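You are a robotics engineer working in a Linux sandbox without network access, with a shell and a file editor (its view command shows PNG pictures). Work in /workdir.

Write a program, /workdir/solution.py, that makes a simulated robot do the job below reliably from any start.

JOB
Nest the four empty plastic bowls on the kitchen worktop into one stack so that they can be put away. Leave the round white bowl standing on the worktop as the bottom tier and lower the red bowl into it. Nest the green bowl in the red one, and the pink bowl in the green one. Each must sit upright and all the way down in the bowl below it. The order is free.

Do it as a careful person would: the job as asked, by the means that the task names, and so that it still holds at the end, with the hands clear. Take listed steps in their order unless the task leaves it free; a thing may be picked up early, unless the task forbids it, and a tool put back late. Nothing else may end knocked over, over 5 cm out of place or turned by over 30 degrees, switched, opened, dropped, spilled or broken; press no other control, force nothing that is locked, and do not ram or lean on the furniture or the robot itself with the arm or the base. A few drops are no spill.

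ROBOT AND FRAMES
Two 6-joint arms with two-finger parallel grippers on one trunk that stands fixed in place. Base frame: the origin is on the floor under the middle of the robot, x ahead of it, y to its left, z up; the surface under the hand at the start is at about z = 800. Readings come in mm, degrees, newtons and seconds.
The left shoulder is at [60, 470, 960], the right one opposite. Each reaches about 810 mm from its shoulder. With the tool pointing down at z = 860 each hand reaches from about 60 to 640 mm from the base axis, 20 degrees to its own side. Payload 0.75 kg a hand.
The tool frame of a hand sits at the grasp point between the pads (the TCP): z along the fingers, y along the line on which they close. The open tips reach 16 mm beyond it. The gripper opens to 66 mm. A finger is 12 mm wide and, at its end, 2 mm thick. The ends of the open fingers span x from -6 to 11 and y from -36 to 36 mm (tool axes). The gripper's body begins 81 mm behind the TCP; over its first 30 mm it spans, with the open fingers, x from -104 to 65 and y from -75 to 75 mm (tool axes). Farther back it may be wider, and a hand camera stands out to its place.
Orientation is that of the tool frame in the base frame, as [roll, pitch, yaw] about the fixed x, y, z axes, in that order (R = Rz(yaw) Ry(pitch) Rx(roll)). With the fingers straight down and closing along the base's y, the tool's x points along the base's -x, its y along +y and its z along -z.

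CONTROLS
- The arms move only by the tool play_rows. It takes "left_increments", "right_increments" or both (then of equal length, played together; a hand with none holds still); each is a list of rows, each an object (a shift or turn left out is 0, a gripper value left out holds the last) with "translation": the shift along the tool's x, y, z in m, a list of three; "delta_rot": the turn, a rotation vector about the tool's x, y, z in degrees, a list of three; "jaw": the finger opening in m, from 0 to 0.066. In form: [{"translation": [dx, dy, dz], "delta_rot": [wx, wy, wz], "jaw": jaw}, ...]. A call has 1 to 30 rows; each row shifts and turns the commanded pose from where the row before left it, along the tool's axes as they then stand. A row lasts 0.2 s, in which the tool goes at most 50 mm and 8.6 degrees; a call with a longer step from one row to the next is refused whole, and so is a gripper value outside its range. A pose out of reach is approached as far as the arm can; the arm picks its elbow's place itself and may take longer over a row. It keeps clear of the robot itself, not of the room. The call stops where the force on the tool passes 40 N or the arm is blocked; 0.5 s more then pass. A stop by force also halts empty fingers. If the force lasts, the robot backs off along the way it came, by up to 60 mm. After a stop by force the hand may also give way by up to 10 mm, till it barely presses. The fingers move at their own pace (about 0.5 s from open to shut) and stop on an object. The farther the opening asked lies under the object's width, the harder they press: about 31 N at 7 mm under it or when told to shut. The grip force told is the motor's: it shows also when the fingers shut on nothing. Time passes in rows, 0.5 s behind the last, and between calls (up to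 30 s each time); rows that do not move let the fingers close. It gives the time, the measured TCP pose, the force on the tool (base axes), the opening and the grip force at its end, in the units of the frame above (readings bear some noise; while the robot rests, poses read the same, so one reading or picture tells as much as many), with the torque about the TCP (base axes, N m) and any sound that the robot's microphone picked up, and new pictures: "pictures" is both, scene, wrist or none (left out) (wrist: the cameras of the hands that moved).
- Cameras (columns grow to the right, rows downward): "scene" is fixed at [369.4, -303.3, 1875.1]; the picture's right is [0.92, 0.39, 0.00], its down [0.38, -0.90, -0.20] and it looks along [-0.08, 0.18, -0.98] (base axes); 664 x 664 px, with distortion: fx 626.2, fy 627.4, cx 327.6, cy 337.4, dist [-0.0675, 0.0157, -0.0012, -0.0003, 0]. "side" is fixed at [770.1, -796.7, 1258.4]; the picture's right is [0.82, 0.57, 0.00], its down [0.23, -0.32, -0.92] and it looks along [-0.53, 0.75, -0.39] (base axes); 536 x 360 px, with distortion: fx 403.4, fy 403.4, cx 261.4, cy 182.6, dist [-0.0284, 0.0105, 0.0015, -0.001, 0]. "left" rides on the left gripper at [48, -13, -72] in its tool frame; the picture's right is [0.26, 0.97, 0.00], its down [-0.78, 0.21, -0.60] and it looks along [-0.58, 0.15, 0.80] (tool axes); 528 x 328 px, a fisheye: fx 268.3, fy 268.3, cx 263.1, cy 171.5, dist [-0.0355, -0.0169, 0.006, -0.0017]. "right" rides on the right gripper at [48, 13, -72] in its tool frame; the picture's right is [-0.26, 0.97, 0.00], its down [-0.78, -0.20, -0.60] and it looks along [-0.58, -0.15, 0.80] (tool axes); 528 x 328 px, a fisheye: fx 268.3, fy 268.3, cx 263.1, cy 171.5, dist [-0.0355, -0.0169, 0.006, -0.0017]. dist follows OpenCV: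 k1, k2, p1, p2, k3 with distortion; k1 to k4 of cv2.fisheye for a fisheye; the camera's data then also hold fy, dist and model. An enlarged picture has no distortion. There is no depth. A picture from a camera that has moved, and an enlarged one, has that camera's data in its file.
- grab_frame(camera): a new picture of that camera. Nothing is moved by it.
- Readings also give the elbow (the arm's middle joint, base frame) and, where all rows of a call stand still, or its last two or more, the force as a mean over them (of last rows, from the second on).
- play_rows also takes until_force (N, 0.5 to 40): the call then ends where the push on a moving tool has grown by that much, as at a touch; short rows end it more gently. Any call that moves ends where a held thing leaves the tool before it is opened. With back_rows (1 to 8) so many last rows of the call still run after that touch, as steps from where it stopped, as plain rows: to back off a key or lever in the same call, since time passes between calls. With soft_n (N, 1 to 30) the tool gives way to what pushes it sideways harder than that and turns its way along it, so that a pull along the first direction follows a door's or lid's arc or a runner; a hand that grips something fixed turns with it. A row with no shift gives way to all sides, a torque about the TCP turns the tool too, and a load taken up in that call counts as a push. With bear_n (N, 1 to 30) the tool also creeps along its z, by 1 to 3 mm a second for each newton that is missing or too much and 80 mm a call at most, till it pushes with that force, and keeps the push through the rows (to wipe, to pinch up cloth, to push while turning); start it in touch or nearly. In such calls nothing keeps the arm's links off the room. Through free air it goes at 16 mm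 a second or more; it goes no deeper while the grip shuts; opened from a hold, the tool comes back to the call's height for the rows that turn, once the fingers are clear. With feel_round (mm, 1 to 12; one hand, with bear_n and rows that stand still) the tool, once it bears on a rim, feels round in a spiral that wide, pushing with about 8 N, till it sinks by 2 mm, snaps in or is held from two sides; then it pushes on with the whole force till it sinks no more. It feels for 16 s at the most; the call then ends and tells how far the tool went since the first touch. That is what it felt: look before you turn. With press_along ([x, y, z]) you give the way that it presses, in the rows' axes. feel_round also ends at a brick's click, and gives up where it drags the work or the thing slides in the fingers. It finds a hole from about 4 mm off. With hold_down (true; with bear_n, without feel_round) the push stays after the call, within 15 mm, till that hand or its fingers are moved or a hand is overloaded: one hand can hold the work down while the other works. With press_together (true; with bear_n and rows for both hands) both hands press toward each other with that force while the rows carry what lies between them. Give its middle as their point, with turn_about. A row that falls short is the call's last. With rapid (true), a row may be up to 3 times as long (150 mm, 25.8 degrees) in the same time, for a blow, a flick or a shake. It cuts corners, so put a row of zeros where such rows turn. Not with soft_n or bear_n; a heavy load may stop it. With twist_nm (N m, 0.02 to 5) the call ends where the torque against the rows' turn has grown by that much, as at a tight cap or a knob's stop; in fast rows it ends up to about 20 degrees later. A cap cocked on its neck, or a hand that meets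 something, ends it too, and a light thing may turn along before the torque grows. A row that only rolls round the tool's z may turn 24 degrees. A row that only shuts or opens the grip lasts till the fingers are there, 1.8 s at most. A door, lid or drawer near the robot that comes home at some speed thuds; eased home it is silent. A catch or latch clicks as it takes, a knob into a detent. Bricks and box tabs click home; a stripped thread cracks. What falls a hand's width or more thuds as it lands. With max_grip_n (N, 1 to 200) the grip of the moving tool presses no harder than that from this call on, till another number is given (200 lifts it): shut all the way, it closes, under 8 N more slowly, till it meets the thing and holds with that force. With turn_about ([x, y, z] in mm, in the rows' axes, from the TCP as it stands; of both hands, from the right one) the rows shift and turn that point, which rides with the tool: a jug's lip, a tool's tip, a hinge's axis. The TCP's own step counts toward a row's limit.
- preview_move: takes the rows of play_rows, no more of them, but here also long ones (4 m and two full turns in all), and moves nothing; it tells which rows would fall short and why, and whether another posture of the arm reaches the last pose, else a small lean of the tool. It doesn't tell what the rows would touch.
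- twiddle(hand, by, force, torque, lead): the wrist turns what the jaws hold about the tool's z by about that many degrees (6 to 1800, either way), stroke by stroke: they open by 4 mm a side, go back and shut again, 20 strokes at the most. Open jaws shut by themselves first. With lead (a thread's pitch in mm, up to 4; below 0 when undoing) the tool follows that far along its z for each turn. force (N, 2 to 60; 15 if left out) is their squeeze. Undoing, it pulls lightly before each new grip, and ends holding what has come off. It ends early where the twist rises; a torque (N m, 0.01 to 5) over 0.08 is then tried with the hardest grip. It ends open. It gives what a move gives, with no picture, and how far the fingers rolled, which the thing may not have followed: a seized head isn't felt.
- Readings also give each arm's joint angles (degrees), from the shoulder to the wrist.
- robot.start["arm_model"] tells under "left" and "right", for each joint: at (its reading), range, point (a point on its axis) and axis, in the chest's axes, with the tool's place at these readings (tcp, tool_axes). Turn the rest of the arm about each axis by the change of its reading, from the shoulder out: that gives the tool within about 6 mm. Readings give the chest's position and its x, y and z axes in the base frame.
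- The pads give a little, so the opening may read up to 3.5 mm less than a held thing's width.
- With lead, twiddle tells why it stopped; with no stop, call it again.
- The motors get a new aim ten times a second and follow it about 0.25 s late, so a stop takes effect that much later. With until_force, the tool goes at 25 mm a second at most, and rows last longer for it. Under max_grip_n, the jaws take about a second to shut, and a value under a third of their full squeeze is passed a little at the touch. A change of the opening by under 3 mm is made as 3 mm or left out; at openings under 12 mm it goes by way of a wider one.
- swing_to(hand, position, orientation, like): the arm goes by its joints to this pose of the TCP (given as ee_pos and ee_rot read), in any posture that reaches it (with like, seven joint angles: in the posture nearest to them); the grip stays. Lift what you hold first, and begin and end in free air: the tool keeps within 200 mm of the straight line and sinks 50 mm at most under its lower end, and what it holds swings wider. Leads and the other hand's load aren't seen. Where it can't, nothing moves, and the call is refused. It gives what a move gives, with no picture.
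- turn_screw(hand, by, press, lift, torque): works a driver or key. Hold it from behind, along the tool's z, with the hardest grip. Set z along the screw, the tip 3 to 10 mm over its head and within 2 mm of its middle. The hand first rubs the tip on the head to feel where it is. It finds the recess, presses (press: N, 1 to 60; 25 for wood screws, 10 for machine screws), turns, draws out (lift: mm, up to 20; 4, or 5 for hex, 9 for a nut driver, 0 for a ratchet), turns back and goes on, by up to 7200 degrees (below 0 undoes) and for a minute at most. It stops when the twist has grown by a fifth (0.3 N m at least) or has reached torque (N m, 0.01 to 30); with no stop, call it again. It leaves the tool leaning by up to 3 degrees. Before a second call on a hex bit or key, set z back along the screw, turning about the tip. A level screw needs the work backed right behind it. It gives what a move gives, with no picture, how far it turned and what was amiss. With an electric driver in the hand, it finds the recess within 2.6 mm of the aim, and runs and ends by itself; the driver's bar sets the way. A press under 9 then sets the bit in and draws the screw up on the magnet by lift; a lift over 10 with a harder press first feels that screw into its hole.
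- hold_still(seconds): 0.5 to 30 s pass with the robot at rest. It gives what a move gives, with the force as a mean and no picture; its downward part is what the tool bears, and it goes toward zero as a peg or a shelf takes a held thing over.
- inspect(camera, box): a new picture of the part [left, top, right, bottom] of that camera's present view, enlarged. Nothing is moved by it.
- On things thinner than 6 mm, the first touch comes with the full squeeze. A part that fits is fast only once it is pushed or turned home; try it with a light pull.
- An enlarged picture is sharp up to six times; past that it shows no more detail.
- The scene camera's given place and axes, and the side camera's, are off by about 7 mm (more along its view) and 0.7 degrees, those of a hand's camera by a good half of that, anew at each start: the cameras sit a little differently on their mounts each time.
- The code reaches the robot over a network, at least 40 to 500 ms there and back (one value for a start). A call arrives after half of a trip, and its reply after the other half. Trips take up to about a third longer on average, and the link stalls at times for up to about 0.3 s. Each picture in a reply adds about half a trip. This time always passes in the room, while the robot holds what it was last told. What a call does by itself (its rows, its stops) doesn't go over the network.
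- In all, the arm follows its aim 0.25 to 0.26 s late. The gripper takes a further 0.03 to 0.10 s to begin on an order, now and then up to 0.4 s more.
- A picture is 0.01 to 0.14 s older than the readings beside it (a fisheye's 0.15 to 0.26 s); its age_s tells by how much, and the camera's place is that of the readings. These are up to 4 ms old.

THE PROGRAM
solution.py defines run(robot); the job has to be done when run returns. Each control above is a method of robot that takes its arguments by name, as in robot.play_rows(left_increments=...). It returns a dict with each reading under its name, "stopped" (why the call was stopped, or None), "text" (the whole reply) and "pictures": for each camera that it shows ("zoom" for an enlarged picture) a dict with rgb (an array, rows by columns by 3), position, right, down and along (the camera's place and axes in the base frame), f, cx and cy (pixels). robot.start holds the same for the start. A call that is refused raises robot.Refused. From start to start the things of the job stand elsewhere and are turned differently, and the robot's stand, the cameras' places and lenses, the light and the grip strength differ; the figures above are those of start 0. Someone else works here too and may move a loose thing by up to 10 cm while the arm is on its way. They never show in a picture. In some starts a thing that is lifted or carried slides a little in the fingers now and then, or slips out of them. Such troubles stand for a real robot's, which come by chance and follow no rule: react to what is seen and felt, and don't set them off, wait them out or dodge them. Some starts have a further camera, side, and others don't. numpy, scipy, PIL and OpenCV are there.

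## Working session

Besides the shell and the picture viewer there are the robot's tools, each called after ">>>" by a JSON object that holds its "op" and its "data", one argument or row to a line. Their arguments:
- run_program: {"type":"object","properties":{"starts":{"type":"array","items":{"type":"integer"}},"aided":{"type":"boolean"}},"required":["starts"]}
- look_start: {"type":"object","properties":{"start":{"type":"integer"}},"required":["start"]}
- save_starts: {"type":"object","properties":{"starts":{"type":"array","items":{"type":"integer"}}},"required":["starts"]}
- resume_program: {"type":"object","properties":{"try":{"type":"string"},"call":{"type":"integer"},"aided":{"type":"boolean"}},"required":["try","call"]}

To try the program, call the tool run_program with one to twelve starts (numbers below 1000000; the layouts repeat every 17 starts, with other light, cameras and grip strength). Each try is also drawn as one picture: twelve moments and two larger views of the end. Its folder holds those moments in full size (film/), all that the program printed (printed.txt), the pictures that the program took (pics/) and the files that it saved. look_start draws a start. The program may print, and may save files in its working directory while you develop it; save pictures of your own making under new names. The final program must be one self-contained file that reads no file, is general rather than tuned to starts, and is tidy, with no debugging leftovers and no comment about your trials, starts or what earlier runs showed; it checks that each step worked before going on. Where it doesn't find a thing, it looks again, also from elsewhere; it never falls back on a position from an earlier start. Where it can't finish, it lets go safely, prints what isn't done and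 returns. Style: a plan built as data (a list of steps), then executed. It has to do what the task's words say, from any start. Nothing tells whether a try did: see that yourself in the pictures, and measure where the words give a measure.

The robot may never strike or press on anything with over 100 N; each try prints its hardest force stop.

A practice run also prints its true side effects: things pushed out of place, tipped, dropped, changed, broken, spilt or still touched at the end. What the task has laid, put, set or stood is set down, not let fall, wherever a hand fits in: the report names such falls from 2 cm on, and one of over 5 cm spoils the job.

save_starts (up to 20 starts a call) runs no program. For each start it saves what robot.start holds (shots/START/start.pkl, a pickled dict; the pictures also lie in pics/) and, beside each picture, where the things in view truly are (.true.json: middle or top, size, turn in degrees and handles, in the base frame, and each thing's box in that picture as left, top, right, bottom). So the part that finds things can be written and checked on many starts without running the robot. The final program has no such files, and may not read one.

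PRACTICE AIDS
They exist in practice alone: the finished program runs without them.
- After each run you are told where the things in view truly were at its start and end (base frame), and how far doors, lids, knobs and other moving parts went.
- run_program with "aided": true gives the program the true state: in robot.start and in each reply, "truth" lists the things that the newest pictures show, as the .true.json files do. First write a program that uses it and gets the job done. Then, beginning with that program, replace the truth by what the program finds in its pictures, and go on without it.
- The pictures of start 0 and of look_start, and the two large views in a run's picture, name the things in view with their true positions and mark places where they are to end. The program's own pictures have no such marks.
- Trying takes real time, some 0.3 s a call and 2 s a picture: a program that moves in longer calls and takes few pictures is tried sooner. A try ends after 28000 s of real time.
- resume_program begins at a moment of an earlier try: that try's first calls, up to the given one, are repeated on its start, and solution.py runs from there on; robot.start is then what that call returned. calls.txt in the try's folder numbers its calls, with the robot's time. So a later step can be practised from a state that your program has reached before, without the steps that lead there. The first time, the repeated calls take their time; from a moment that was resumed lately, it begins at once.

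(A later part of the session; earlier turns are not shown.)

```bash
cd /workdir; cat src/a_head.py src/b_vision.py
```

```text
"""Nest the red, green and pink bowls in the white one.

Each bowl is pinched by its wall, carried level, lowered into the stack and let go just above its
seat. The overhead camera tells roughly where the bowls are. The last centimetres are steered by the
hand's own camera, which measures the bowls relative to the fingers, so that the errors of the arm's
readings cancel. Units are mm and degrees; a bowl's place is the middle of its rim.
"""
import copy
from collections import namedtuple

import cv2
import numpy as np
from scipy.spatial.transform import Rotation

Bowl = namedtuple("Bowl", "name radius height seat")  # seat: its rim over the worktop when nested
WHITE = Bowl("white", 85.0, 71.0, 71.0)
RED = Bowl("red", 75.0, 59.0, 64.0)
GREEN = Bowl("green", 70.0, 56.0, 65.0)
PINK = Bowl("pink", 72.0, 61.0, 78.5)
BOWLS = (WHITE, RED, GREEN, PINK)  # from the bottom tier up
PROFILE = ((1.0, 0.0), (0.79, 0.56), (0.42, 1.0))  # (share of the radius, share of the height below the rim)

WALL_SLOPE = 21.5  # of the wall under the rim, from the vertical
FLAT = 36.0  # the walls have ten flats, and a bowl sinks deepest where its flats lie on those below
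PINCH_RADIUS = 0.925  # share of the rim's radius at which the pads meet

WORKTOP = 800.0
UP = np.array([0.0, 0.0, 1.0])
HANDS = ("left", "right")

Pose = namedtuple("Pose", "at axes")
Rim = namedtuple("Rim", "at normal")
Fit = namedtuple("Fit", "at normal share seen")  # the shares of the outline that are confirmed and in view


def unit(v):
    return v / np.linalg.norm(v, axis=-1, keepdims=True)


def flat(v):
    return np.array([v[0], v[1], 0.0])


def at_height(point, height):
    return flat(point) + height * UP


def apart(a, b):
    """The distance between two points as seen from above."""
    return np.linalg.norm(flat(a - b))


def turn(rotvec):
    return Rotation.from_rotvec(rotvec, degrees=True).as_matrix()


def turn_between(before, after):
    """The rotation vector that takes one set of axes to the other, in the first."""
    return Rotation.from_matrix(before.T @ after).as_rotvec(degrees=True)


def angle(a, b):
    return np.degrees(np.arctan2(np.linalg.norm(np.cross(a, b)), a @ b))


def ramp(x, zero, one):
    return np.clip((x - zero) / (one - zero), 0.0, 1.0)


def across(normal):
    """Two unit vectors at right angles to the normal and to each other."""
    first = unit(np.cross(normal, np.eye(3)[np.abs(normal).argmin()]))
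    return first, np.cross(normal, first)


# ---------------------------------------------------------------- seeing

def sample(image, pixels):
    pixels = np.asarray(pixels, np.float32)
    return cv2.remap(image, pixels[..., 0], pixels[..., 1], cv2.INTER_LINEAR)


class View:
    """A picture with its camera's pose, and the pixels that can be trusted to show the room."""

    def __init__(self, picture, pose=None):
        self.picture = picture
        self.pose = pose or Pose(np.array(picture["position"], float),
                                 np.column_stack([picture["right"], picture["down"], picture["along"]]))
        self.rgb = picture["rgb"].astype(np.float32) / 255
        self.clear = np.zeros(self.rgb.shape[:2], np.float32)
        self.clear[1:-1, 1:-1] = 1
        self.hsv = cv2.cvtColor(cv2.GaussianBlur(self.rgb, (0, 0), 0.7), cv2.COLOR_RGB2HSV)

    def project(self, points):
        picture = self.picture
        x, y, z = np.moveaxis((points - self.pose.at) @ self.pose.axes, -1, 0)
        k = picture.get("dist")
        if picture.get("model") == "fisheye":
            r = np.hypot(x, y) + 1e-9
            t = np.minimum(np.arctan2(r, z), 1.5)
            scale = t * (1 + k[0] * t ** 2 + k[1] * t ** 4 + k[2] * t ** 6 + k[3] * t ** 8) / r
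            u, v = x * scale, y * scale
        else:
            u, v = x / np.maximum(z, 1.0), y / np.maximum(z, 1.0)
            if k is not None:
                r2 = np.minimum(u * u + v * v, 2.0)
                radial = 1 + k[0] * r2 + k[1] * r2 ** 2 + k[4] * r2 ** 3
                u, v = (u * radial + 2 * k[2] * u * v + k[3] * (r2 + 2 * u * u),
                        v * radial + 2 * k[3] * u * v + k[2] * (r2 + 2 * v * v))
        return np.stack([picture["cx"] + picture["f"] * u,
                         picture["cy"] + picture.get("fy", picture["f"]) * v], -1)

    def hide(self, points, margin):
        """Leave out the pixels behind the convex body through these points."""
        hull = cv2.convexHull(np.round(self.project(points)).astype(np.int32))
        cv2.fillPoly(self.clear, [hull], 0)
        cv2.polylines(self.clear, [hull], True, 0, 2 * margin)

    def likeness(self, bowl):
        """How well each pixel matches the bowl's colour, from 0 to 1."""
        hue, saturation, value = np.moveaxis(self.hsv, -1, 0)
        hue = (hue + 180) % 360 - 180
        if bowl is WHITE:
            match = ramp(value * (1 - saturation), 0.12, 0.6) * ramp(saturation, 0.6, 0.4)
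        else:
            hues, saturations = {"red": ((-7, -2, 8, 13), (0.4, 0.7)),
                                 "green": ((52, 66, 105, 125), (0.35, 0.6)),
                                 "pink": ((-55, -40, -6, -1), (0.15, 0.4))}[bowl.name]
            strength = np.maximum(ramp(saturation, *saturations) * ramp(value, 0.08, 0.25),
                                  ramp(saturation * value, 0.17, 0.35))
            match = ramp(hue, hues[0], hues[1]) * ramp(hue, hues[3], hues[2]) * strength
        return match.astype(np.float32)


def circle(rim, radius, count):
    a = np.linspace(0, 2 * np.pi, count, endpoint=False)[:, None]
    first, second = across(rim.normal)
    return rim.at + radius * (np.cos(a) * first + np.sin(a) * second)


def outline(view, bowl, rim, count=120):
    """Points on the bowl's silhouette, their outward directions in the picture, and which lie on the rim."""
    rings = np.vstack([circle(Rim(rim.at - rim.normal * down * bowl.height, rim.normal), share * bowl.radius - 0.4, 96)
                       for share, down in PROFILE])
    toward = unit(rim.at - view.pose.at)
    rays = rings - view.pose.at
    depth = np.maximum(rays @ toward, 1.0)
    plane = rays @ np.column_stack(across(toward)) / depth[:, None]
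    hull = cv2.convexHull((1000 * plane).astype(np.float32), returnPoints=False).ravel()
    hull = np.append(hull, hull[0])
    way = np.append(0, np.cumsum(np.linalg.norm(np.diff(unit(rays[hull]), axis=0), axis=1)))
    stops = np.linspace(0, way[-1], count, endpoint=False)
    points = np.column_stack([np.interp(stops, way, rings[hull, i]) for i in range(3)])
    pixels = view.project(points)
    outward = unit((np.roll(pixels, 1, 0) - np.roll(pixels, -1, 0))[:, ::-1] * [1, -1] + 1e-9)
    outward *= np.sign(((pixels - view.project(rim.at)) * outward).sum())
    return points, outward, (rim.at - points) @ rim.normal < 1.0


def find_edges(view, likeness, pixels, outward, reach):
    """For each pixel, how far outward the bowl's colour ends, and whether such an edge is there."""
    steps = np.arange(-reach - 4, reach + 4.1, 0.5)
    lines = pixels[:, None] + steps[:, None] * outward[:, None]
    match, colour = sample(likeness, lines), sample(view.rgb, lines)
    kernel = np.array([[1.0] * 7 + [0] * 3 + [-1.0] * 7], np.float32) / 7
    drop = cv2.filter2D(match, -1, kernel)[:, 8:-8]
    drop *= cv2.erode(sample(view.clear, lines), np.ones((1, 13)))[:, 8:-8] > 0.99
    best = (drop * (1 - 0.3 * np.abs(steps[8:-8]) / reach)).argmax(1)
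    rows = np.arange(len(pixels))
    window = colour[rows[:, None], best[:, None] + np.arange(17)]
    change = window[:, :4].mean(1) - window[:, -4:].mean(1)
    slope = np.maximum(-np.diff(np.einsum("nkc,nc->nk", window, change), axis=1), 0)[:, 2:-2]
    slope = np.maximum(slope - 0.4 * slope.max(1, keepdims=True), 0) + 1e-9
    shift = slope @ (np.arange(12) - 5.5) * 0.5 / slope.sum(1)
    return steps[best + 8] + shift, drop[rows, best] > 0.22


def stepped(rim, axes, step):
    return Rim(rim.at + step[:3], turn(step[3] * axes[0] + step[4] * axes[1]) @ rim.normal)


def pinch_point(pads, rim):
    """Where the pads' centre line crosses the plane of the rim."""
    along = pads.axes[:, 2]
    return pads.at + along * ((rim.at - pads.at) @ rim.normal) / (along @ rim.normal)


def fit_bowl(view, bowl, guess, lean, rise=50.0, reach=14, pinch=None):
    """Fit the bowl's silhouette to the picture.

    The guess's normal is believed to within lean degrees and its height to within rise mm. pinch is
    the pose of pads that hold the wall. Returns None if too little of the outline is found.
    """
    likeness = view.likeness(bowl)
    at, normal = guess.at, guess.normal
    for width in (reach, reach, reach / 2, reach / 2, 5, 4, 3, 3):
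        points, outward, on_rim = outline(view, bowl, Rim(at, normal))
        pixels = view.project(points)
        offsets, found = find_edges(view, likeness, pixels, outward, max(round(width), 3))
        if found.sum() < 12:
            return None
        axes = across(normal)
        motions = list(np.eye(3)) + [np.radians(np.cross(axis, points - at)) for axis in axes]
        slopes = np.column_stack([((view.project(points + m) - pixels) * outward).sum(1) for m in motions])
        beliefs = [np.r_[0, 0, 0, [np.cross(axis, normal) @ e for axis in axes]] / lean for e in across(guess.normal)]
        misses = [-np.degrees(normal @ e) / lean for e in across(guess.normal)]
        looseness = np.array([50.0, 50.0, rise])
        beliefs = np.vstack([beliefs, np.eye(3, 5) / looseness[:, None]])
        misses = np.r_[misses, (guess.at - at) / looseness]
        if pinch:
            found &= on_rim
            radii = [np.linalg.norm(pinch_point(pinch, moved) - moved.at)
                     for moved in (stepped(Rim(at, normal), axes, step) for step in np.eye(6, 5, -1))]
            beliefs = np.vstack([beliefs, np.subtract(radii[1:], radii[0])])
            misses = np.append(misses, PINCH_RADIUS * bowl.radius - radii[0])
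        step = np.zeros(5)
        for scale in np.geomspace(width, max(width / 6, 0.8), 6):
            weights = found * np.where(on_rim, 0.5, 0.1) / (1 + ((offsets - slopes @ step) / scale) ** 2) ** 2
            information = slopes.T @ (weights[:, None] * slopes) + beliefs.T @ beliefs
            step = np.linalg.solve(information, slopes.T @ (weights * offsets) + beliefs.T @ misses)
        at, normal = stepped(Rim(at, normal), axes, step)
    confirmed = found & (np.abs(offsets - slopes @ step) < np.where(on_rim, 1.5, 3.0))
    return Fit(at, normal, confirmed.mean(), (sample(view.clear, pixels[None]) > 0.99).mean())


def search(view, bowl, rim, span, count=3):
    """The places within span of the rim's, at its height, where a disc of the bowl's colour and size shows."""
    cell = 3.0
    reach = np.arange(-span - 1.3 * bowl.radius, span + 1.3 * bowl.radius, cell)
    first, second = across(rim.normal)
    grid = rim.at + reach[:, None, None] * first + reach[None, :, None] * second
    pixels = view.project(grid)
    clear = sample(view.clear, pixels)
    match = sample(view.likeness(bowl), pixels) * clear
    half = int(1.3 * bowl.radius / cell)
    distance = np.hypot(*np.mgrid[-half:half + 1, -half:half + 1]) * cell / bowl.radius

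    def mean_in(inner, outer):
        ring = ((distance > inner) & (distance < outer)).astype(np.float32)
        ring /= ring.sum()
        seen = cv2.filter2D(clear, -1, ring, borderType=cv2.BORDER_CONSTANT)
        return cv2.filter2D(match, -1, ring, borderType=cv2.BORDER_CONSTANT) / (seen + 0.05), seen

    (inside, seen), (outside, _) = mean_in(0.84, 0.98), mean_in(1.04, 1.2)
    score = (inside - outside) * ramp(seen, 0.1, 0.3) * (np.linalg.norm(grid - rim.at, axis=-1) <= span)
    places = []
    while len(places) < count and score.max() > 0.12:
        at = grid[np.unravel_index(score.argmax(), score.shape)]
        places.append(Rim(at, rim.normal))
        score[np.linalg.norm(grid - at, axis=-1) < 0.6 * bowl.radius] = 0
    return places


def finger_body(opening):
    """Convex pieces that enclose the two fingers, in the tool frame."""
    sections = ((17, -2, 9, 4), (-32, -19, 19, 23), (-36, -22, 25, 28), (-70, -26, 25, 28))  # z, x from, x to, thickness
    corners = [np.array([(x, y, z) for x in (low, high) for y in (0, thick)]) for z, low, high, thick in sections]
    share = np.linspace(0, 1, 6)[:, None, None]
    return [((a + share * (b - a)).reshape(-1, 3) + [0, opening / 2, 0]) * [1, side, 1]
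            for a, b in zip(corners, corners[1:]) for side in (1, -1)]


def mount_error(view, opening):
    """How far a hand camera sits from its stated place, from the outline of the open fingers.

    The view is posed in the tool frame.
    """
    edges = (((-1.0, 0.1, 16), (-13.9, 3.6, -20), (-1, -1, 0), 20),  # from, to, outward, samples
             ((8.2, 3.8, 16), (16.0, 17.4, -20), (1, 1, 0), 20),
             ((-0.2, 0.1, 16), (7.4, 0.1, 16), (0, -1, 0.3), 8))
    shade = np.sqrt(255 * view.hsv[..., 2] + 4)
    error = np.zeros(3)
    for span, cell, gap in ((15, 1.0, 2.0), (1.0, 0.25, 1.2)):
        line = np.arange(-span, span + cell / 2, cell)
        trials = error + np.stack(np.meshgrid(line, line, line), -1).reshape(-1, 3)
        score = 0
        for side in ([1, 1, 1], [1, -1, 1]):
            for start, end, away, count in edges:
                points = (np.linspace(start, end, count + 2)[1:-1] + [0, opening / 2, 0]) * side
                pixels = view.project(points)
                normal = unit(np.gradient(pixels, axis=0)[:, ::-1] * [1, -1])
                normal *= np.sign(((view.project(points + np.multiply(away, side)) - pixels) * normal).sum())
                pixels = view.project(points - trials[:, None])
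                step = sample(shade, pixels + gap * normal) - sample(shade, pixels - gap * normal)
                score = score + np.clip(step, 0, 4).sum(1)
        error = trials[np.argmax(score)]
    return error



def best(fits, share):
    """The fit that the picture confirms most, if it confirms at least this share of the outline."""
    return max((fit for fit in fits if fit and fit.share >= share), key=lambda fit: fit.share, default=None)


def find_bowl(view, bowl, near, span, share, **looseness):
    return best([fit_bowl(view, bowl, rim, **looseness) for rim in search(view, bowl, Rim(near, UP), span)], share)


def white_around(view, bowl, rim, guess, reach):
    """Fit what shows of the white bowl beside another that is in or over it."""
    view = copy.copy(view)
    view.clear = view.clear.copy()
    view.hide(outline(view, bowl, rim)[0], 2)
    fit = fit_bowl(view, WHITE, Rim(guess, UP), lean=0.7, rise=4, reach=reach)
    return fit if fit and fit.share > max(0.09, 0.45 * fit.seen) else None
```

```bash
cd /workdir; cat src/c_hand.py
```

```text
# ---------------------------------------------------------------- moving

OPEN = 66.0
TIP = 16.0  # from the TCP to the fingertips
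PADS_X = 3.0  # the pads' centre line in the tool frame
WRIST_SPARE = 14.0  # the wrist stays this far inside the arm's full stretch
STRETCHED = 62.0  # with less bend in the elbow, the joints' friction alone can read as 40 N


class Setback(Exception):
    """A step did not go as planned; the job is looked at afresh."""


def backed(pose, distance):
    return Pose(pose.at - distance * pose.axes[:, 2], pose.axes)


def swung(pose, pivot, rotvec):
    rotation = turn(rotvec)
    return Pose(pivot + rotation @ (pose.at - pivot), rotation @ pose.axes)


class Hand:
    """One arm with its gripper and camera. Its poses are the readings, corrected by what the camera has seen."""

    def __init__(self, robot, side):
        self.robot, self.side = robot, side
        self.reading = start = robot.start
        joints = np.array(start["arm_model"][side]["point"])
        self.shoulder = start["chest position"] + joints[1] @ np.array(start["chest axes"])
        self.stretch = np.linalg.norm(joints[3] - joints[1]) + np.linalg.norm(joints[5] - joints[3])
        self.length = np.linalg.norm(start["arm_model"][side]["tcp"] - joints[5])
        self.inward = 1.0 if side == "left" else -1.0  # the side of the tool's y that the camera sees best
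        self.slack = np.zeros(2)  # how far the aims of shoulder and elbow lead these joints
        self.skew = np.eye(3)  # the true tool axes in the read ones
        self.levelled = False
        self.bias = np.zeros(3)  # a place as this hand reads it, less the same as the overhead camera does
        self.bowl = self.grip = None  # what it holds, and that bowl's rim in the tool frame
        tool, camera = self.pose, View(start["pictures"][side]).pose
        self.stated_mount = self.mount = Pose((camera.at - tool.at) @ tool.axes, tool.axes.T @ camera.axes)
        self.backdrop = start["pictures"][side]["rgb"] if self.opening > OPEN - 1 else 0

    @property
    def pose(self):
        axes = Rotation.from_euler("xyz", self.reading[self.side + "_ee_rot"], degrees=True).as_matrix()
        return Pose(np.array(self.reading[self.side + "_ee_pos"], float), axes @ self.skew)

    @property
    def opening(self):
        return self.reading[self.side + "_width"]

    @property
    def pinching(self):
        return 1.0 < self.opening < 7.0

    @property
    def held(self):
        """The rim of the bowl in the fingers."""
        tool = self.pose
        return Rim(tool.at + tool.axes @ self.grip.at, tool.axes @ self.grip.normal)

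    # geometry

    def bearing(self, point):
        x, y, _ = point - self.shoulder
        return np.degrees(np.arctan2(y, x))

    def heading(self, point, aside=0.0):
        """Level axes whose x points from the shoulder toward the point, or so many degrees aside."""
        return turn(UP * (self.bearing(point) + aside))

    def distance(self, point):
        return apart(point, self.shoulder)

    def wrist(self, pose):
        return pose.at - self.length * (pose.axes @ self.skew.T)[:, 2]

    def pitches(self, pose):
        """The upper arm's angle over the level, and the forearm's over the upper arm, with the tool at this pose."""
        arm = self.wrist(pose) - self.shoulder
        half = np.degrees(np.arccos(min(np.linalg.norm(arm) / self.stretch, 1.0)))
        return np.array([90 - angle(arm, UP) + half, -2 * half])

    def within_reach(self, pose, pivot):
        """The pose, leant outward about the pivot as far as the arm needs to get there."""
        for lean in range(25):
            leant = swung(pose, pivot, -lean * self.heading(pivot)[:, 1])
            if np.linalg.norm(self.wrist(leant) - self.shoulder) < self.stretch - WRIST_SPARE:
                break
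        return leant

    def pinch_pose(self, bowl, rim, depth, aside=0.0):
        """The pose with the fingertips this deep on the bowl's wall, on the side toward the shoulder."""
        outward = unit(np.cross(self.heading(rim.at, aside)[:, 1], rim.normal))
        slope = np.radians(WALL_SLOPE)
        z = outward * np.sin(slope) - rim.normal * np.cos(slope)
        y = (outward * np.cos(slope) + rim.normal * np.sin(slope)) * self.inward
        x = np.cross(y, z)
        return Pose(rim.at - outward * PINCH_RADIUS * bowl.radius + z * (depth - TIP) - x * PADS_X,
                    np.column_stack([x, y, z]))

    def grip_axes(self):
        """The held bowl's axes in the tool frame: x from the pads across the bowl, z up out of it."""
        normal = self.grip.normal
        along = unit(np.cross(normal, [0, self.inward, 0]))
        return np.column_stack([np.cross(along, normal), along, normal])

    def corner(self):
        """How many degrees round from the pads the held bowl's wall has a corner between two flats."""
        if self.opening < 2.7:
            return FLAT / 2
        x, y, _ = (self.grip.at - [PADS_X, 0, 0]) @ self.grip_axes()
        return np.clip(1.4 * np.degrees(np.arctan2(y, x)), -FLAT / 2, FLAT / 2)  # the pads straddle one

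    def carrying(self, at, aside=0.0):
        """The tool pose that holds the bowl level at this place."""
        axes = self.heading(at, aside) @ self.grip_axes().T
        return self.within_reach(Pose(at - axes @ self.grip.at, axes), at)

    # motion

    def path(self, goal, pace, arc):
        """Poses up to the goal, about pace mm apart and closer at both ends; an arc goes round the shoulder."""
        start = self.pose
        lean = self.heading(start.at).T @ start.axes
        swing = turn_between(lean, self.heading(goal.at).T @ goal.axes)
        count = int(1.25 * max(np.linalg.norm(goal.at - start.at) / pace, np.linalg.norm(swing) / 5)) + 1
        even = np.linspace(0, 1, count + 1)[1:]
        for share in even - 0.5 * np.sin(2 * np.pi * even) / (2 * np.pi):
            at = start.at + share * (goal.at - start.at)
            if arc:
                wanted = self.distance(start.at) + share * (self.distance(goal.at) - self.distance(start.at))
                at = at + self.heading(at)[:, 0] * (wanted - self.distance(at))
            yield Pose(at, self.heading(at) @ lean @ turn(swing * share))

    def aims(self, poses):
        """The poses, each led by what shoulder and elbow need to break free of their friction where they reverse."""
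        before, pitches = self.slack, self.pitches(self.pose)
        for pose in poses:
            last, pitches = pitches, self.pitches(pose)
            most = np.array([self.distance(pose.at) / 520, 0.4])
            self.slack = np.clip(self.slack + 8 * (pitches - last), -most, most)
            heading = self.heading(self.wrist(pose))
            lift = -heading[:, 1]
            elbow = self.shoulder + turn(lift * pitches[0]) @ heading[:, 0] * self.stretch / 2
            lead = self.slack - before
            yield swung(swung(pose, elbow, lift * lead[1]), self.shoulder, lift * lead[0])

    def rows(self, aims):
        at, axes = self.pose.at, self.pose.axes @ self.skew.T
        for aim in aims:
            shift, twist = aim.at - at, turn_between(axes, aim.axes @ self.skew.T)
            parts = int(max(np.linalg.norm(shift) / 48, np.linalg.norm(twist) / 8.2)) + 1
            for _ in range(parts):
                yield {"translation": (shift @ axes / parts / 1000).tolist(), "delta_rot": (twist / parts).tolist()}
                at, axes = at + shift / parts, axes @ turn(twist / parts)

    def play(self, rows):
        """Play the rows. Returns False if the friction of the stretched arm has tripped the force stop."""
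        for first in range(0, len(rows), 30):
            self.reading = self.robot.play_rows(**{self.side + "_increments": rows[first:first + 30]})
            stopped = self.reading["stopped"]
            if stopped:
                self.slack = np.zeros(2)
                if "force" in stopped and -self.pitches(self.pose)[1] < STRETCHED:
                    return False
                raise Setback(f"the {self.side} hand was {stopped}")
        return True

    def move(self, goal, pace=30.0, arc=False, jaw=None, within=np.inf):
        """Go to the pose, and make up for the joints' give until the TCP is within so many mm of it."""
        corrections = 3
        for _ in range(10):
            rows = [*self.rows(self.aims(self.path(goal, pace, arc))), {}]
            if jaw is not None:
                rows[0]["jaw"] = jaw / 1000
            if self.play(rows):
                trace('moved', self, goal)
                if not corrections or np.linalg.norm(goal.at - self.pose.at) < within:
                    return
                corrections, pace = corrections - 1, 8.0
        raise Setback(f"the {self.side} hand is held up")

    def set_jaw(self, opening):
        self.play([{"jaw": opening / 1000}])

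    def back_out(self, distance):
        """Draw the fingers back along their own line."""
        tool = self.pose
        self.move(self.within_reach(backed(tool, distance), tool.at), pace=12)

    def hover(self, bearing, distance, height):
        at = at_height(self.shoulder, height) + turn(UP * -bearing * self.inward)[:, 0] * distance
        goal = self.pinch_pose(RED, Rim(at, UP), TIP)
        if np.linalg.norm(goal.at - self.pose.at) > 30 or self.opening < OPEN - 1:
            self.move(goal, arc=True, jaw=OPEN)

    def park(self):
        """Draw the hand back over the robot's own deck, out of the overhead camera's way."""
        self.hover(55, 330, WORKTOP + 230)

    # sight

    def look(self):
        """A view from the hand's camera, with the fingers left out."""
        picture = self.robot.grab_frame(camera=self.side)["pictures"][self.side]
        if not self.levelled and self.opening > OPEN - 1:
            # The brightest of several pictures shows the dark fingers against a light ground.
            self.backdrop = np.maximum(self.backdrop, picture["rgb"])
            error = mount_error(View(dict(picture, rgb=self.backdrop), self.stated_mount), self.opening)
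            self.mount = Pose(self.stated_mount.at + error, self.stated_mount.axes)
        trace('picture', self, picture)
        tool = self.pose
        view = View(picture, Pose(tool.at + tool.axes @ self.mount.at, tool.axes @ self.mount.axes))
        for piece in finger_body(self.opening):
            view.hide(tool.at + piece @ tool.axes.T, 3)
        return view

    def level_by(self, rim):
        """Take this upright bowl's normal for the true vertical. Returns its rim as corrected by that."""
        tool = self.pose
        axis = np.cross(rim.normal, UP)
        correction = turn(axis / max(np.linalg.norm(axis), 1e-9) * angle(rim.normal, UP))
        self.skew = self.skew @ tool.axes.T @ correction @ tool.axes
        self.levelled = True
        return Rim(tool.at + correction @ (rim.at - tool.at), UP)

    def measure_grip(self, view):
        """Find how the bowl lies in the fingers. Returns whether it was seen there."""
        tool = self.pose
        pads = Pose(tool.at + PADS_X * tool.axes[:, 0], tool.axes)
        guesses = [tool.axes @ turn([0, 0, twist]) for twist in (0, -14, 14)]
        fit = best([fit_bowl(view, self.bowl, Rim(tool.at + axes @ self.grip.at, axes @ self.grip.normal), 10,
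                             reach=20, pinch=pads) for axes in guesses], 0.15)
        trace('held', self.bowl, fit, hand=self, depth=fit and TIP - (pinch_point(pads, fit) - pads.at) @ tool.axes[:, 2])
        if fit:
            self.grip = Rim((fit.at - tool.at) @ tool.axes, fit.normal @ tool.axes)
        return bool(fit) and self.pinching
```

```bash
cd /workdir; cat src/d_job.py; cat dev/tail.py dev/build.sh
```

```text
# ---------------------------------------------------------------- the job

GRIP_DEPTH = 16.0  # of the fingertips, from the rim down the wall
HOVER = 110.0  # the hand looks at a bowl from this far back along the fingers
HEADROOM = 26.0  # between a carried bowl and the rims that it passes over
TIP_FLOOR = 64.0  # in the stack, the fingertips stay this high over the worktop, clear of the rims
REACH = 712.0  # from the shoulder to a bowl that the hand still holds level with ease
LEANING = 25.0  # a bowl can be picked up this much farther away
ROUNDS = 12

Step = namedtuple("Step", "action hand bowl spot", defaults=[None])


def seat_in(white, bowl):
    """Where the bowl's rim comes to lie in a stack whose white rim is here."""
    return white + UP * (bowl.seat - WHITE.height)


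class Job:
    def __init__(self, robot):
        self.robot = robot
        self.hands = [Hand(robot, side) for side in HANDS]
        self.places = {}  # of the white bowl and the loose ones, as the overhead camera has them
        self.top = WHITE  # the uppermost bowl in the stack
        self.seated = {WHITE: True}  # for the nested bowls that were checked: whether they sit as they should
        self.corners = None  # the bearing of the corners of the bowls in the stack
        self.row = None  # where the bowls stood at first: along there the worktop is known to be sound

    # finding things

    def overhead(self):
        return View(self.robot.grab_frame(camera="scene")["pictures"]["scene"])

    def lookouts(self):
        """Views of the worktop, each with the hand that took it: from overhead first, then from the hands."""
        yield self.overhead(), None
        for hand in self.hands:
            for bearing in (60, 35, 10, -15):
                hand.hover(bearing, 500, WORKTOP + 200)
                yield hand.look(), hand
            hand.park()
            yield self.overhead(), None

    def survey(self):
        """Find the stack and the bowls that are not yet in it."""
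        places, top = {}, None
        for view, hand in self.lookouts():
            near, span = (hand.pose.at, 330) if hand else (np.array([450.0, 0, 0]), 650)
            bias = hand.bias if hand else 0
            looseness = dict(lean=6, rise=15, reach=14) if hand else dict(lean=1, rise=2, reach=6)
            for bowl in reversed(BOWLS):
                if bowl is top:
                    break
                if bowl in places:
                    continue
                fit = find_bowl(view, bowl, at_height(near, WORKTOP + bowl.height), span, 0.5, **looseness)
                trace('found', hand and hand.side, bowl.name, fit and (fit.at, round(fit.share, 2)))
                if not fit:
                    continue
                white = fit if bowl is WHITE else white_around(
                    view, bowl, fit, at_height(fit.at, WORKTOP + WHITE.height), looseness["reach"])
                if white and white.share > 0.3 and apart(white.at, fit.at) < 30:
                    places[WHITE], top = at_height(white.at - bias, WORKTOP + WHITE.height), bowl
                    break
                places[bowl] = at_height(fit.at - bias, WORKTOP + bowl.height)
            missing = [bowl for bowl in BOWLS[BOWLS.index(top or self.top):] if bowl not in places and bowl is not top]
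            if top and not missing:
                break
        else:
            raise Setback("not in sight: " + ", ".join(f"the {bowl.name} bowl" for bowl in missing or [WHITE]))
        for hand in self.hands:
            hand.park()
        self.places, self.top = places, top
        self.row = self.row or list(places.values())
        trace('survey', self.top.name)

    def refind_stack(self, hand):
        """Look from overhead for a stack that is no longer where it was."""
        view = self.overhead()
        view.hide(outline(view, hand.bowl, Rim(hand.held.at - hand.bias, UP))[0], 2)
        fit = find_bowl(view, self.top, seat_in(self.places[WHITE], self.top), 150, 0.25, lean=1, rise=2, reach=6)
        trace('refind', fit)
        if fit:
            self.places[WHITE] = at_height(fit.at, WORKTOP + WHITE.height)
        return bool(fit)

    def sight(self, hand, bowl, expected, upright):
        """The bowl's rim as the hand's camera sees it. An upright bowl also shows the hand the true vertical."""
        fit = find_bowl(hand.look(), bowl, expected, 140, 0.35, lean=3 if hand.levelled and upright else 8)
        trace('sight', bowl, fit, hand=hand)
        if not fit:
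            raise Setback(f"the {hand.side} hand does not see the {bowl.name} bowl")
        if abs(fit.at[2] - expected[2]) > 35 or angle(fit.normal, UP) > 35:
            raise Setback(f"the {bowl.name} bowl does not stand upright on the worktop")
        if upright and angle(fit.normal, UP) < (4 if hand.levelled else 12):
            return hand.level_by(fit)
        return Rim(fit.at, fit.normal)

    # planning

    def free_spots(self, bowl, gone=()):
        """Places along the row of bowls where this one can stand clear of the others."""
        xs, ys, _ = np.transpose(self.row)
        spots = [np.array([xs.min(), y, WORKTOP + bowl.height]) for y in np.arange(ys.min(), ys.max() + 4, 4.0)]
        return [spot for spot in spots
                if all(apart(spot, at) > bowl.radius + other.radius + 22
                       for other, at in self.places.items() if other is not bowl and other not in gone)]

    def route(self, bowl):
        """The steps that bring a loose bowl into the stack: by one hand, or passed on by way of the worktop."""
        at, stack = self.places[bowl], self.places[WHITE]

        def strain(hand, start, end):
            return max(hand.distance(start) - LEANING, hand.distance(end))

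        hand = min(self.hands, key=lambda hand: strain(hand, at, stack))
        direct = strain(hand, at, stack)
        giver, taker = (min(self.hands, key=lambda hand: hand.distance(end)) for end in (at, stack))
        spots = self.free_spots(bowl, gone=BOWLS[1:BOWLS.index(bowl)])
        relays = [max(strain(giver, at, spot), strain(taker, spot, stack)) for spot in spots]
        steps = []
        if direct > REACH and min(relays, default=direct) < direct - 20:
            hand = taker
            steps = [Step(self.pick, giver, bowl), Step(self.set_down, giver, bowl, spots[np.argmin(relays)])]
        return steps + [Step(self.pick, hand, bowl), Step(self.nest, hand, bowl), Step(self.check, hand, bowl)]

    def plan(self):
        hand = min(self.hands, key=lambda hand: hand.distance(self.places[WHITE]))
        mending = {True: [], None: [self.check], False: [self.pick, self.nest, self.check]}[self.seated.get(self.top)]
        steps = [Step(action, hand, self.top) for action in mending]
        for bowl in BOWLS[BOWLS.index(self.top) + 1:]:
            steps += self.route(bowl)
        return steps

    # the steps

    def roomiest_side(self, hand, bowl):
        """How many degrees aside to pinch a loose bowl so that the outer finger misses its neighbours."""
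        at = self.places[bowl]

        def room(aside):
            finger = at - hand.heading(at, aside)[:, 0] * (bowl.radius + 22)
            return min([20] + [apart(finger, p) - other.radius for other, p in self.places.items() if other is not bowl])

        return max((0, 15, -15, 30, -30, 45, -45), key=room)

    def pick(self, hand, bowl):
        """Pinch the bowl's wall and lift it, looking on the way down and starting anew if it has been moved."""
        loose = bowl in self.places
        listed = self.places[bowl] if loose else seat_in(self.places[WHITE], bowl)
        rim, stage = Rim(listed + hand.bias, UP), 0
        depth, jaw = (GRIP_DEPTH, 40) if loose else (np.clip(bowl.seat - 67, 7, GRIP_DEPTH), 22)
        for attempt in range(12):
            aside = self.roomiest_side(hand, bowl) if loose else 0
            pose = hand.pinch_pose(bowl, rim, depth, aside)
            goal = hand.within_reach(backed(pose, (HOVER, 45, 0)[stage]), pose.at)
            if stage:
                hand.move(goal, pace=15, jaw=jaw, within=3)
            else:
                hand.move(goal, arc=True, jaw=OPEN)
            expected, rim = rim, self.sight(hand, bowl, rim.at, loose)
            if apart(rim.at, expected.at) > (45, 18, 10)[stage]:
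                trace('JUMP', apart(rim.at, expected.at))
                if stage:
                    hand.back_out(60)
                if loose:
                    self.places[bowl] = at_height(rim.at - hand.bias, listed[2])
                stage = 0
            elif stage < 2:
                stage += 1
            else:
                break
        else:
            raise Setback(f"the {bowl.name} bowl does not stay where it is")
        if loose and attempt == 2:
            hand.bias = rim.at - listed
        pose = hand.pinch_pose(bowl, rim, depth, aside)
        trace('before shut', (pose.at - hand.pose.at) @ pose.axes, aside)
        if np.linalg.norm(pose.at - hand.pose.at) > 3:
            hand.move(hand.within_reach(pose, pose.at), pace=8, within=2)
        hand.set_jaw(0)
        trace('shut', hand.opening)
        if not hand.pinching:
            raise Setback(f"the fingers missed the wall of the {bowl.name} bowl")
        hand.bowl, hand.grip = bowl, Rim((rim.at - pose.at) @ pose.axes, rim.normal @ pose.axes)
        if not loose:
            self.top = BOWLS[BOWLS.index(bowl) - 1]
        tool = hand.pose
        hand.move(hand.within_reach(Pose(tool.at + 22 * UP, tool.axes), tool.at), pace=12)
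        if not hand.measure_grip(hand.look()):
            raise Setback(f"the {bowl.name} bowl is not in the hand")

    def carry(self, hand, to, aside=0.0):
        """Take the held bowl to above this place, high enough to pass over the others."""
        height = WORKTOP + hand.bias[2] + WHITE.height + HEADROOM + hand.bowl.height
        if hand.held.at[2] < height - 10:
            hand.move(hand.carrying(at_height(hand.held.at, height)), pace=20, within=8)
            trace('lifted')
        hand.move(hand.carrying(at_height(to, height), aside), pace=25, within=6)

    def let_go(self, hand, opening):
        trace('release')
        hand.set_jaw(opening)
        hand.bowl = None
        trace('opened')
        tool = hand.pose
        hand.back_out(40)
        trace('out', (hand.pose.at - tool.at) @ tool.axes)

    def nest(self, hand, bowl):
        """Lower the held bowl into the stack, looking on the way down and starting anew if that has been moved."""
        white, origin, stage = self.places[WHITE] + hand.bias, hand.held.at, 0
        for _ in range(12):
            if self.top is WHITE:
                self.corners = hand.bearing(white) + hand.corner()
            if not stage:
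                corner = hand.bearing(white) + hand.corner()
                aside = (self.corners - corner + FLAT / 2) % FLAT - FLAT / 2
                trace('aside', aside, hand.corner())
                self.carry(hand, white, aside)
            else:
                seat = seat_in(white, bowl)
                level = hand.carrying(seat, aside)
                tips = backed(level, -TIP).at[2] - (white[2] - WHITE.height)
                gap = 35 if stage == 1 else np.clip(TIP_FLOOR - tips, 4, 14)
                hand.move(hand.carrying(seat + UP * gap, aside), pace=10, within=3)
            view = hand.look()
            if stage < 2 and not hand.measure_grip(view):
                raise Setback(f"the {bowl.name} bowl is no longer in the hand")
            fit = white_around(view, bowl, hand.held, white, 14 if stage else 30)
            trace('base', WHITE, fit, hand=hand, held=(bowl, hand.held))
            if not fit:
                self.carry(hand, origin)
                if not self.refind_stack(hand):
                    raise Setback("the stack is not in sight")
                white, stage = self.places[WHITE] + hand.bias, 0
                continue
            moved, white = apart(fit.at, white), fit.at
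            self.places[WHITE] = at_height(white - hand.bias, WORKTOP + WHITE.height)
            if moved > (20, 10, 7)[stage]:
                trace('JUMP', moved)
                stage = 0
            elif stage < 2:
                stage += 1
            else:
                break
        else:
            raise Setback("the stack does not stay where it is")
        trace('gap', gap, hand.held.at - seat_in(white, bowl))
        self.let_go(hand, WHITE.radius - bowl.radius)
        self.top = bowl
        self.places.pop(bowl, None)
        self.seated.pop(bowl, None)

    def set_down(self, hand, bowl, spot):
        self.carry(hand, spot + hand.bias)
        for gap in (25, 1):
            hand.measure_grip(hand.look())
            hand.move(hand.carrying(spot + hand.bias + UP * gap), pace=10, within=3)
        self.let_go(hand, 30)
        self.places[bowl] = spot
        hand.park()

    def check(self, hand, bowl):
        """See that the bowl sits upright and all the way down in the stack."""
        seat = seat_in(self.places[WHITE] + hand.bias, bowl)
        pose = hand.pinch_pose(bowl, Rim(seat, UP), GRIP_DEPTH)
        hand.move(hand.within_reach(backed(pose, HOVER), pose.at), arc=True, jaw=OPEN)
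        view = hand.look()
        fit = find_bowl(view, bowl, seat, 140, 0.35, lean=10)
        trace('after', bowl, fit, hand=hand)
        white = fit and white_around(view, bowl, fit, fit.at + UP * (WHITE.height - bowl.seat), 14)
        if not white:
            raise Setback(f"the {bowl.name} bowl is not in the stack")
        trace('after', WHITE, white, hand=hand, held=(bowl, Rim(fit.at, fit.normal)))
        self.places[WHITE] = at_height(white.at - hand.bias, WORKTOP + WHITE.height)
        proud = fit.at[2] - seat_in(white.at, bowl)[2]
        self.seated[bowl] = bool(angle(fit.normal, UP) < 7 and proud < (3 if bowl is PINK else 6))
        trace('verdict', self.seated[bowl], round(proud, 1), round(angle(fit.normal, UP), 1))
        hand.park()
        if not self.seated[bowl]:
            self.corners += 0.4 * FLAT
            raise Setback(f"the {bowl.name} bowl does not sit upright and all the way down")

    def free_hands(self):
        """Put down what is held, and draw both hands back."""
        for hand in self.hands:
            if hand.bowl and hand.pinching:
                spot = min(self.free_spots(hand.bowl), key=lambda spot: apart(spot, hand.held.at) + hand.distance(spot))
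                self.set_down(hand, hand.bowl, spot)
            hand.bowl = None
            if hand.pose.at[2] < WORKTOP + 140:
                hand.set_jaw(max(hand.opening, 12))
                hand.back_out(70)
            hand.park()

    def run(self):
        for hand in self.hands:
            hand.park()
            hand.look()
        for _ in range(ROUNDS):
            try:
                self.free_hands()
                self.survey()
                steps = self.plan()
                if not steps:
                    return
                for action, hand, bowl, spot in steps:
                    trace('STEP', action.__name__, hand.side, bowl.name, spot)
                    action(hand, bowl) if spot is None else action(hand, bowl, spot)
            except (Setback, self.robot.Refused) as setback:
                trace('SETBACK', setback)


def run(robot):
    Job(robot).run()


# ---- development only
import pickle, traceback
np.set_printoptions(precision=1, suppress=True, linewidth=220)
_BY = {150: 'red', 170: 'white', 140: 'green', 144: 'pink'}
_H = {b.name: b.height for b in BOWLS}
_S = {'truth': {}, 'log': [], 'n': 0, 'clock': 0}
class _Spy:
    def __init__(s, r): s.r = r; s.start = r.start; s.Refused = r.Refused; _see(r.start)
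    def __getattr__(s, name):
        def call(**kw):
            r = getattr(s.r, name)(**kw); _S['n'] += 1; _see(r)
            if r.get('stopped'): print('   STOPPED', _S['n'], r['stopped'])
            for k in r:
                if 'sound' in k or 'heard' in k or 'short' in k: print('   NOTE', _S['n'], k, r[k])
            return r
        return call
def _see(r):
    _S['clock'] = r.get('clock', _S['clock'])
    for t in r.get('truth', []):
        if 'bowl' in t['name'] and int(t.get('size', [0])[0]) in _BY:
            n = _BY[int(t['size'][0])]
            _S['truth'][n] = (np.array(t['centre']) + UP * (_H[n] / 2 - .25), t['tilt'], t['yaw'])
ROUNDS = 5
def trace(tag, *a, hand=None, **kw):
    if tag == 'picture':
        a[0].picture = a[1]; return
    if tag == 'moved':
        h, g = a; r = h.reading; H = h.heading(g.at)
        print(f"      mv {_S['n']} {h.side[0]} miss {(h.pose.at - g.at) @ H} q3 {r[h.side + '_joint angles'][3]} F {np.array(r[h.side + '_ft_force']) @ H} w {h.opening}"); return
    T = dict(_S['truth']); out = f"[{_S['n']:3d} {_S['clock']:5.1f}] {tag:8s}"
    if hand is not None and len(a) > 1 and isinstance(a[0], Bowl):
        b, f = a[:2]
        out += f" {hand.side[0]} {b.name:5s}"
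        if f is None: out += ' None'
        else:
            t = hand.pose
            out += f" sh {f.share:.2f}/{f.seen:.2f} at {f.at} n {np.degrees(f.normal[:2])}"
            if b.name in T: out += f" err {f.at - T[b.name][0]} tilt {T[b.name][1]}"
            if 'depth' in kw: out += f" depth {kw['depth']:.1f} tool {(f.at - t.at) @ t.axes} {np.degrees(f.normal @ t.axes)[:2]} w {hand.opening}"
            if 'held' in kw:
                hb, hr = kw['held']; out += f" rel {hr.at - f.at}"
                if hb.name in T and b.name in T: out += f" true {T[hb.name][0] - T[b.name][0]}"
        ok, enc = cv2.imencode('.png', hand.picture['rgb'])
        _S['log'].append(dict(tag=tag, n=_S['n'], side=hand.side, bowl=b.name, fit=f and tuple(f), tool=tuple(hand.pose), mount=tuple(hand.mount), stated=tuple(hand.stated_mount),
                              skew=hand.skew, opening=hand.opening, picture=dict(hand.picture, rgb=enc), truth=T, q=hand.reading[hand.side + '_joint angles'],
                              held=kw.get('held') and (kw['held'][0].name, tuple(kw['held'][1]))))
    else:
        out += ' ' + ' '.join(str(x) for x in a)
        if tag in ('release', 'opened', 'out', 'survey', 'SETBACK', 'shut', 'lifted', 'JUMP') and T:
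            if tag != 'survey' and _S.get('robot'): _S['robot'].grab_frame(camera='scene') if _S.get('peek') else 0
            T = _S['truth']
            out += ' | ' + ' '.join(f"{k[0]}{v[0].round().astype(int)}t{v[1]}y{v[2]:.0f}" for k, v in T.items())
    print(out)
_run = run
def run(robot):
    _S['robot'] = spy = _Spy(robot)
    try:
        _run(spy)
    except Exception:
        print(traceback.format_exc())
    finally:
        pickle.dump(_S['log'], open('log.pkl', 'wb'))
#!/bin/bash
cd /workdir; cat src/a_head.py src/b_vision.py src/c_hand.py src/d_job.py dev/tail.py > solution.py; python3 -m py_compile solution.py
```

```bash
cd /workdir; grep -v ' mv ' runs/009_start8/printed.txt | cut -c1-220 | tail -n 75
```

```text
[ 44  63.5] base     l white sh 0.23/0.26 at [400.8 -67.9 873.6] n [ 0.  -0.1] err [0.8 0.1 2.3] tilt 0 rel [-1.9 -0.1 29. ] true [-3.   0.  30.5]
[ 46  65.3] base     l white sh 0.34/0.35 at [401.  -66.5 873.1] n [-0.1  0. ] err [1.  1.5 1.9] tilt 0 rel [ 0.7 -2.2  4.8] true [ 0.  -1.   5.5]
[ 46  65.3] gap      7.219646780928997 [ 0.7 -2.2 10.8]
[ 46  65.3] release   | r[400 -69 863]t0y-147 w[400 -68 871]t0y-79 g[400 -69 877]t0y178 p[401 332 861]t0y-165
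[ 47  66.5] opened    | r[400 -68 863]t1y-147 w[400 -68 871]t1y-79 g[400 -68 865]t1y178 p[401 332 861]t0y-165
[ 48  68.3] out      [ -0.9   3.7 -40.9] | r[400 -67 863]t0y-146 w[400 -68 871]t0y-79 g[400 -67 864]t0y178 p[401 332 861]t0y-165
[ 48  68.3] STEP     check left green None
[ 50  69.7] after    l green sh 0.94/0.97 at [398.1 -66.5 864.8] n [-0.2  1.3] err [-1.9  0.5  1. ] tilt 0
[ 50  69.7] after    l white sh 0.81/0.82 at [398.3 -67.  872. ] n [ 0.2 -0.4] err [-1.7  1.   0.8] tilt 0 rel [-0.2  0.6 -7.2] true [ 0.   1.  -7.5]
[ 50  69.7] verdict  True -1.2 1.3
[ 51  73.1] STEP     pick left pink None
[ 53  75.3] sight    l pink  sh 0.93/0.96 at [397.5 333.6 861.3] n [0.3 0.2] err [-3.5  1.6  0. ] tilt 0
[ 55  77.5] sight    l pink  sh 0.83/0.85 at [399.2 334.9 861.9] n [-0.1 -0.1] err [-1.8  2.9  0.6] tilt 0
[ 57  79.2] sight    l pink  sh 0.80/0.81 at [400.1 335.6 862.1] n [-0.3 -0.4] err [-0.9  3.6  0.8] tilt 0
[ 57  79.2] before shut [ 1.6  0.1 -1. ] 0
[ 58  80.4] shut     4.1 | r[400 -67 863]t0y-146 w[400 -68 871]t0y-79 g[400 -67 864]t0y178 p[403 334 861]t1y-163
[ 60  81.8] held     l pink  sh 0.33/0.57 at [401.2 337.7 884.3] n [0.1 0.4] err [-2.8  3.7  2. ] tilt 1 depth 18.9 tool [ 6.3 61.8 21.5] [ 0.  21.1] w 4.1
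[ 60  81.8] STEP     nest left pink None
[ 60  81.8] aside    16.734178368236613 4.02045638869058
   STOPPED 61 stopped in row 6 (left hand): the held thing left the tool; the commanded pose is now the measured one
   NOTE 61 heard thud
[ 61  84.0] SETBACK  the left hand was stopped in row 6 (left hand): the held thing left the tool; the commanded pose is now the measured one | r[400 -67 863]t0y-146 w[400 -68 871]t0y-79 g[400 -67 864]t0y178 p[146 303 18
   NOTE 62 heard thud
[ 63  86.4] found    None pink None
[ 63  86.4] found    None green (array([398.6, -49.2, 856.8]), np.float64(0.98))
[ 65  89.3] found    left pink None
[ 67  91.8] found    left pink None
[ 69  94.3] found    left pink None
[ 71  96.9] found    left pink None
[ 73 101.5] found    None pink None
[ 75 104.1] found    right pink None
[ 77 106.7] found    right pink None
[ 79 109.2] found    right pink None
[ 81 111.8] found    right pink None
[ 83 116.3] found    None pink None
[ 83 116.3] SETBACK  not in sight: the pink bowl | r[400 -67 863]t0y-146 w[400 -68 871]t0y-79 g[400 -67 864]t0y178 p[216 292  61]t0y-86
[ 84 116.3] found    None pink None
[ 84 116.3] found    None green (array([398.6, -49.2, 856.8]), np.float64(0.98))
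[ 86 119.4] found    left pink None
[ 88 122.0] found    left pink None
[ 90 124.5] found    left pink None
[ 92 127.1] found    left pink None
[ 94 131.6] found    None pink None
[ 96 134.3] found    right pink None
[ 98 136.9] found    right pink None
[100 139.4] found    right pink None
[102 142.0] found    right pink None
[104 146.5] found    None pink None
[104 146.5] SETBACK  not in sight: the pink bowl | r[400 -67 863]t0y-146 w[400 -68 871]t0y-79 g[400 -67 864]t0y178 p[216 292  61]t0y-86
[105 146.5] found    None pink None
[105 146.5] found    None green (array([398.6, -49.2, 856.8]), np.float64(0.98))
[107 149.7] found    left pink None
[109 152.2] found    left pink None
[111 154.7] found    left pink None
[113 157.3] found    left pink None
[115 161.8] found    None pink None
[117 164.5] found    right pink None
[119 167.1] found    right pink None
[121 169.6] found    right pink None
[123 172.2] found    right pink None
[125 176.7] found    None pink None
[125 176.7] SETBACK  not in sight: the pink bowl | r[400 -67 863]t0y-146 w[400 -68 871]t0y-79 g[400 -67 864]t0y178 p[216 292  61]t0y-86
[126 176.7] found    None pink None
[126 176.7] found    None green (array([398.5, -49.2, 856.8]), np.float64(0.98))
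[128 179.8] found    left pink None
[130 182.3] found    left pink None
[132 184.9] found    left pink None
[134 187.4] found    left pink None
[136 192.0] found    None pink None
[138 194.7] found    right pink None
[140 197.2] found    right pink None
[142 199.8] found    right pink None
[144 202.5] found    right pink None
[146 207.0] found    None pink None
[146 207.0] SETBACK  not in sight: the pink bowl | r[400 -67 863]t0y-146 w[400 -68 871]t0y-79 g[400 -67 864]t0y178 p[216 292  61]t0y-86
```

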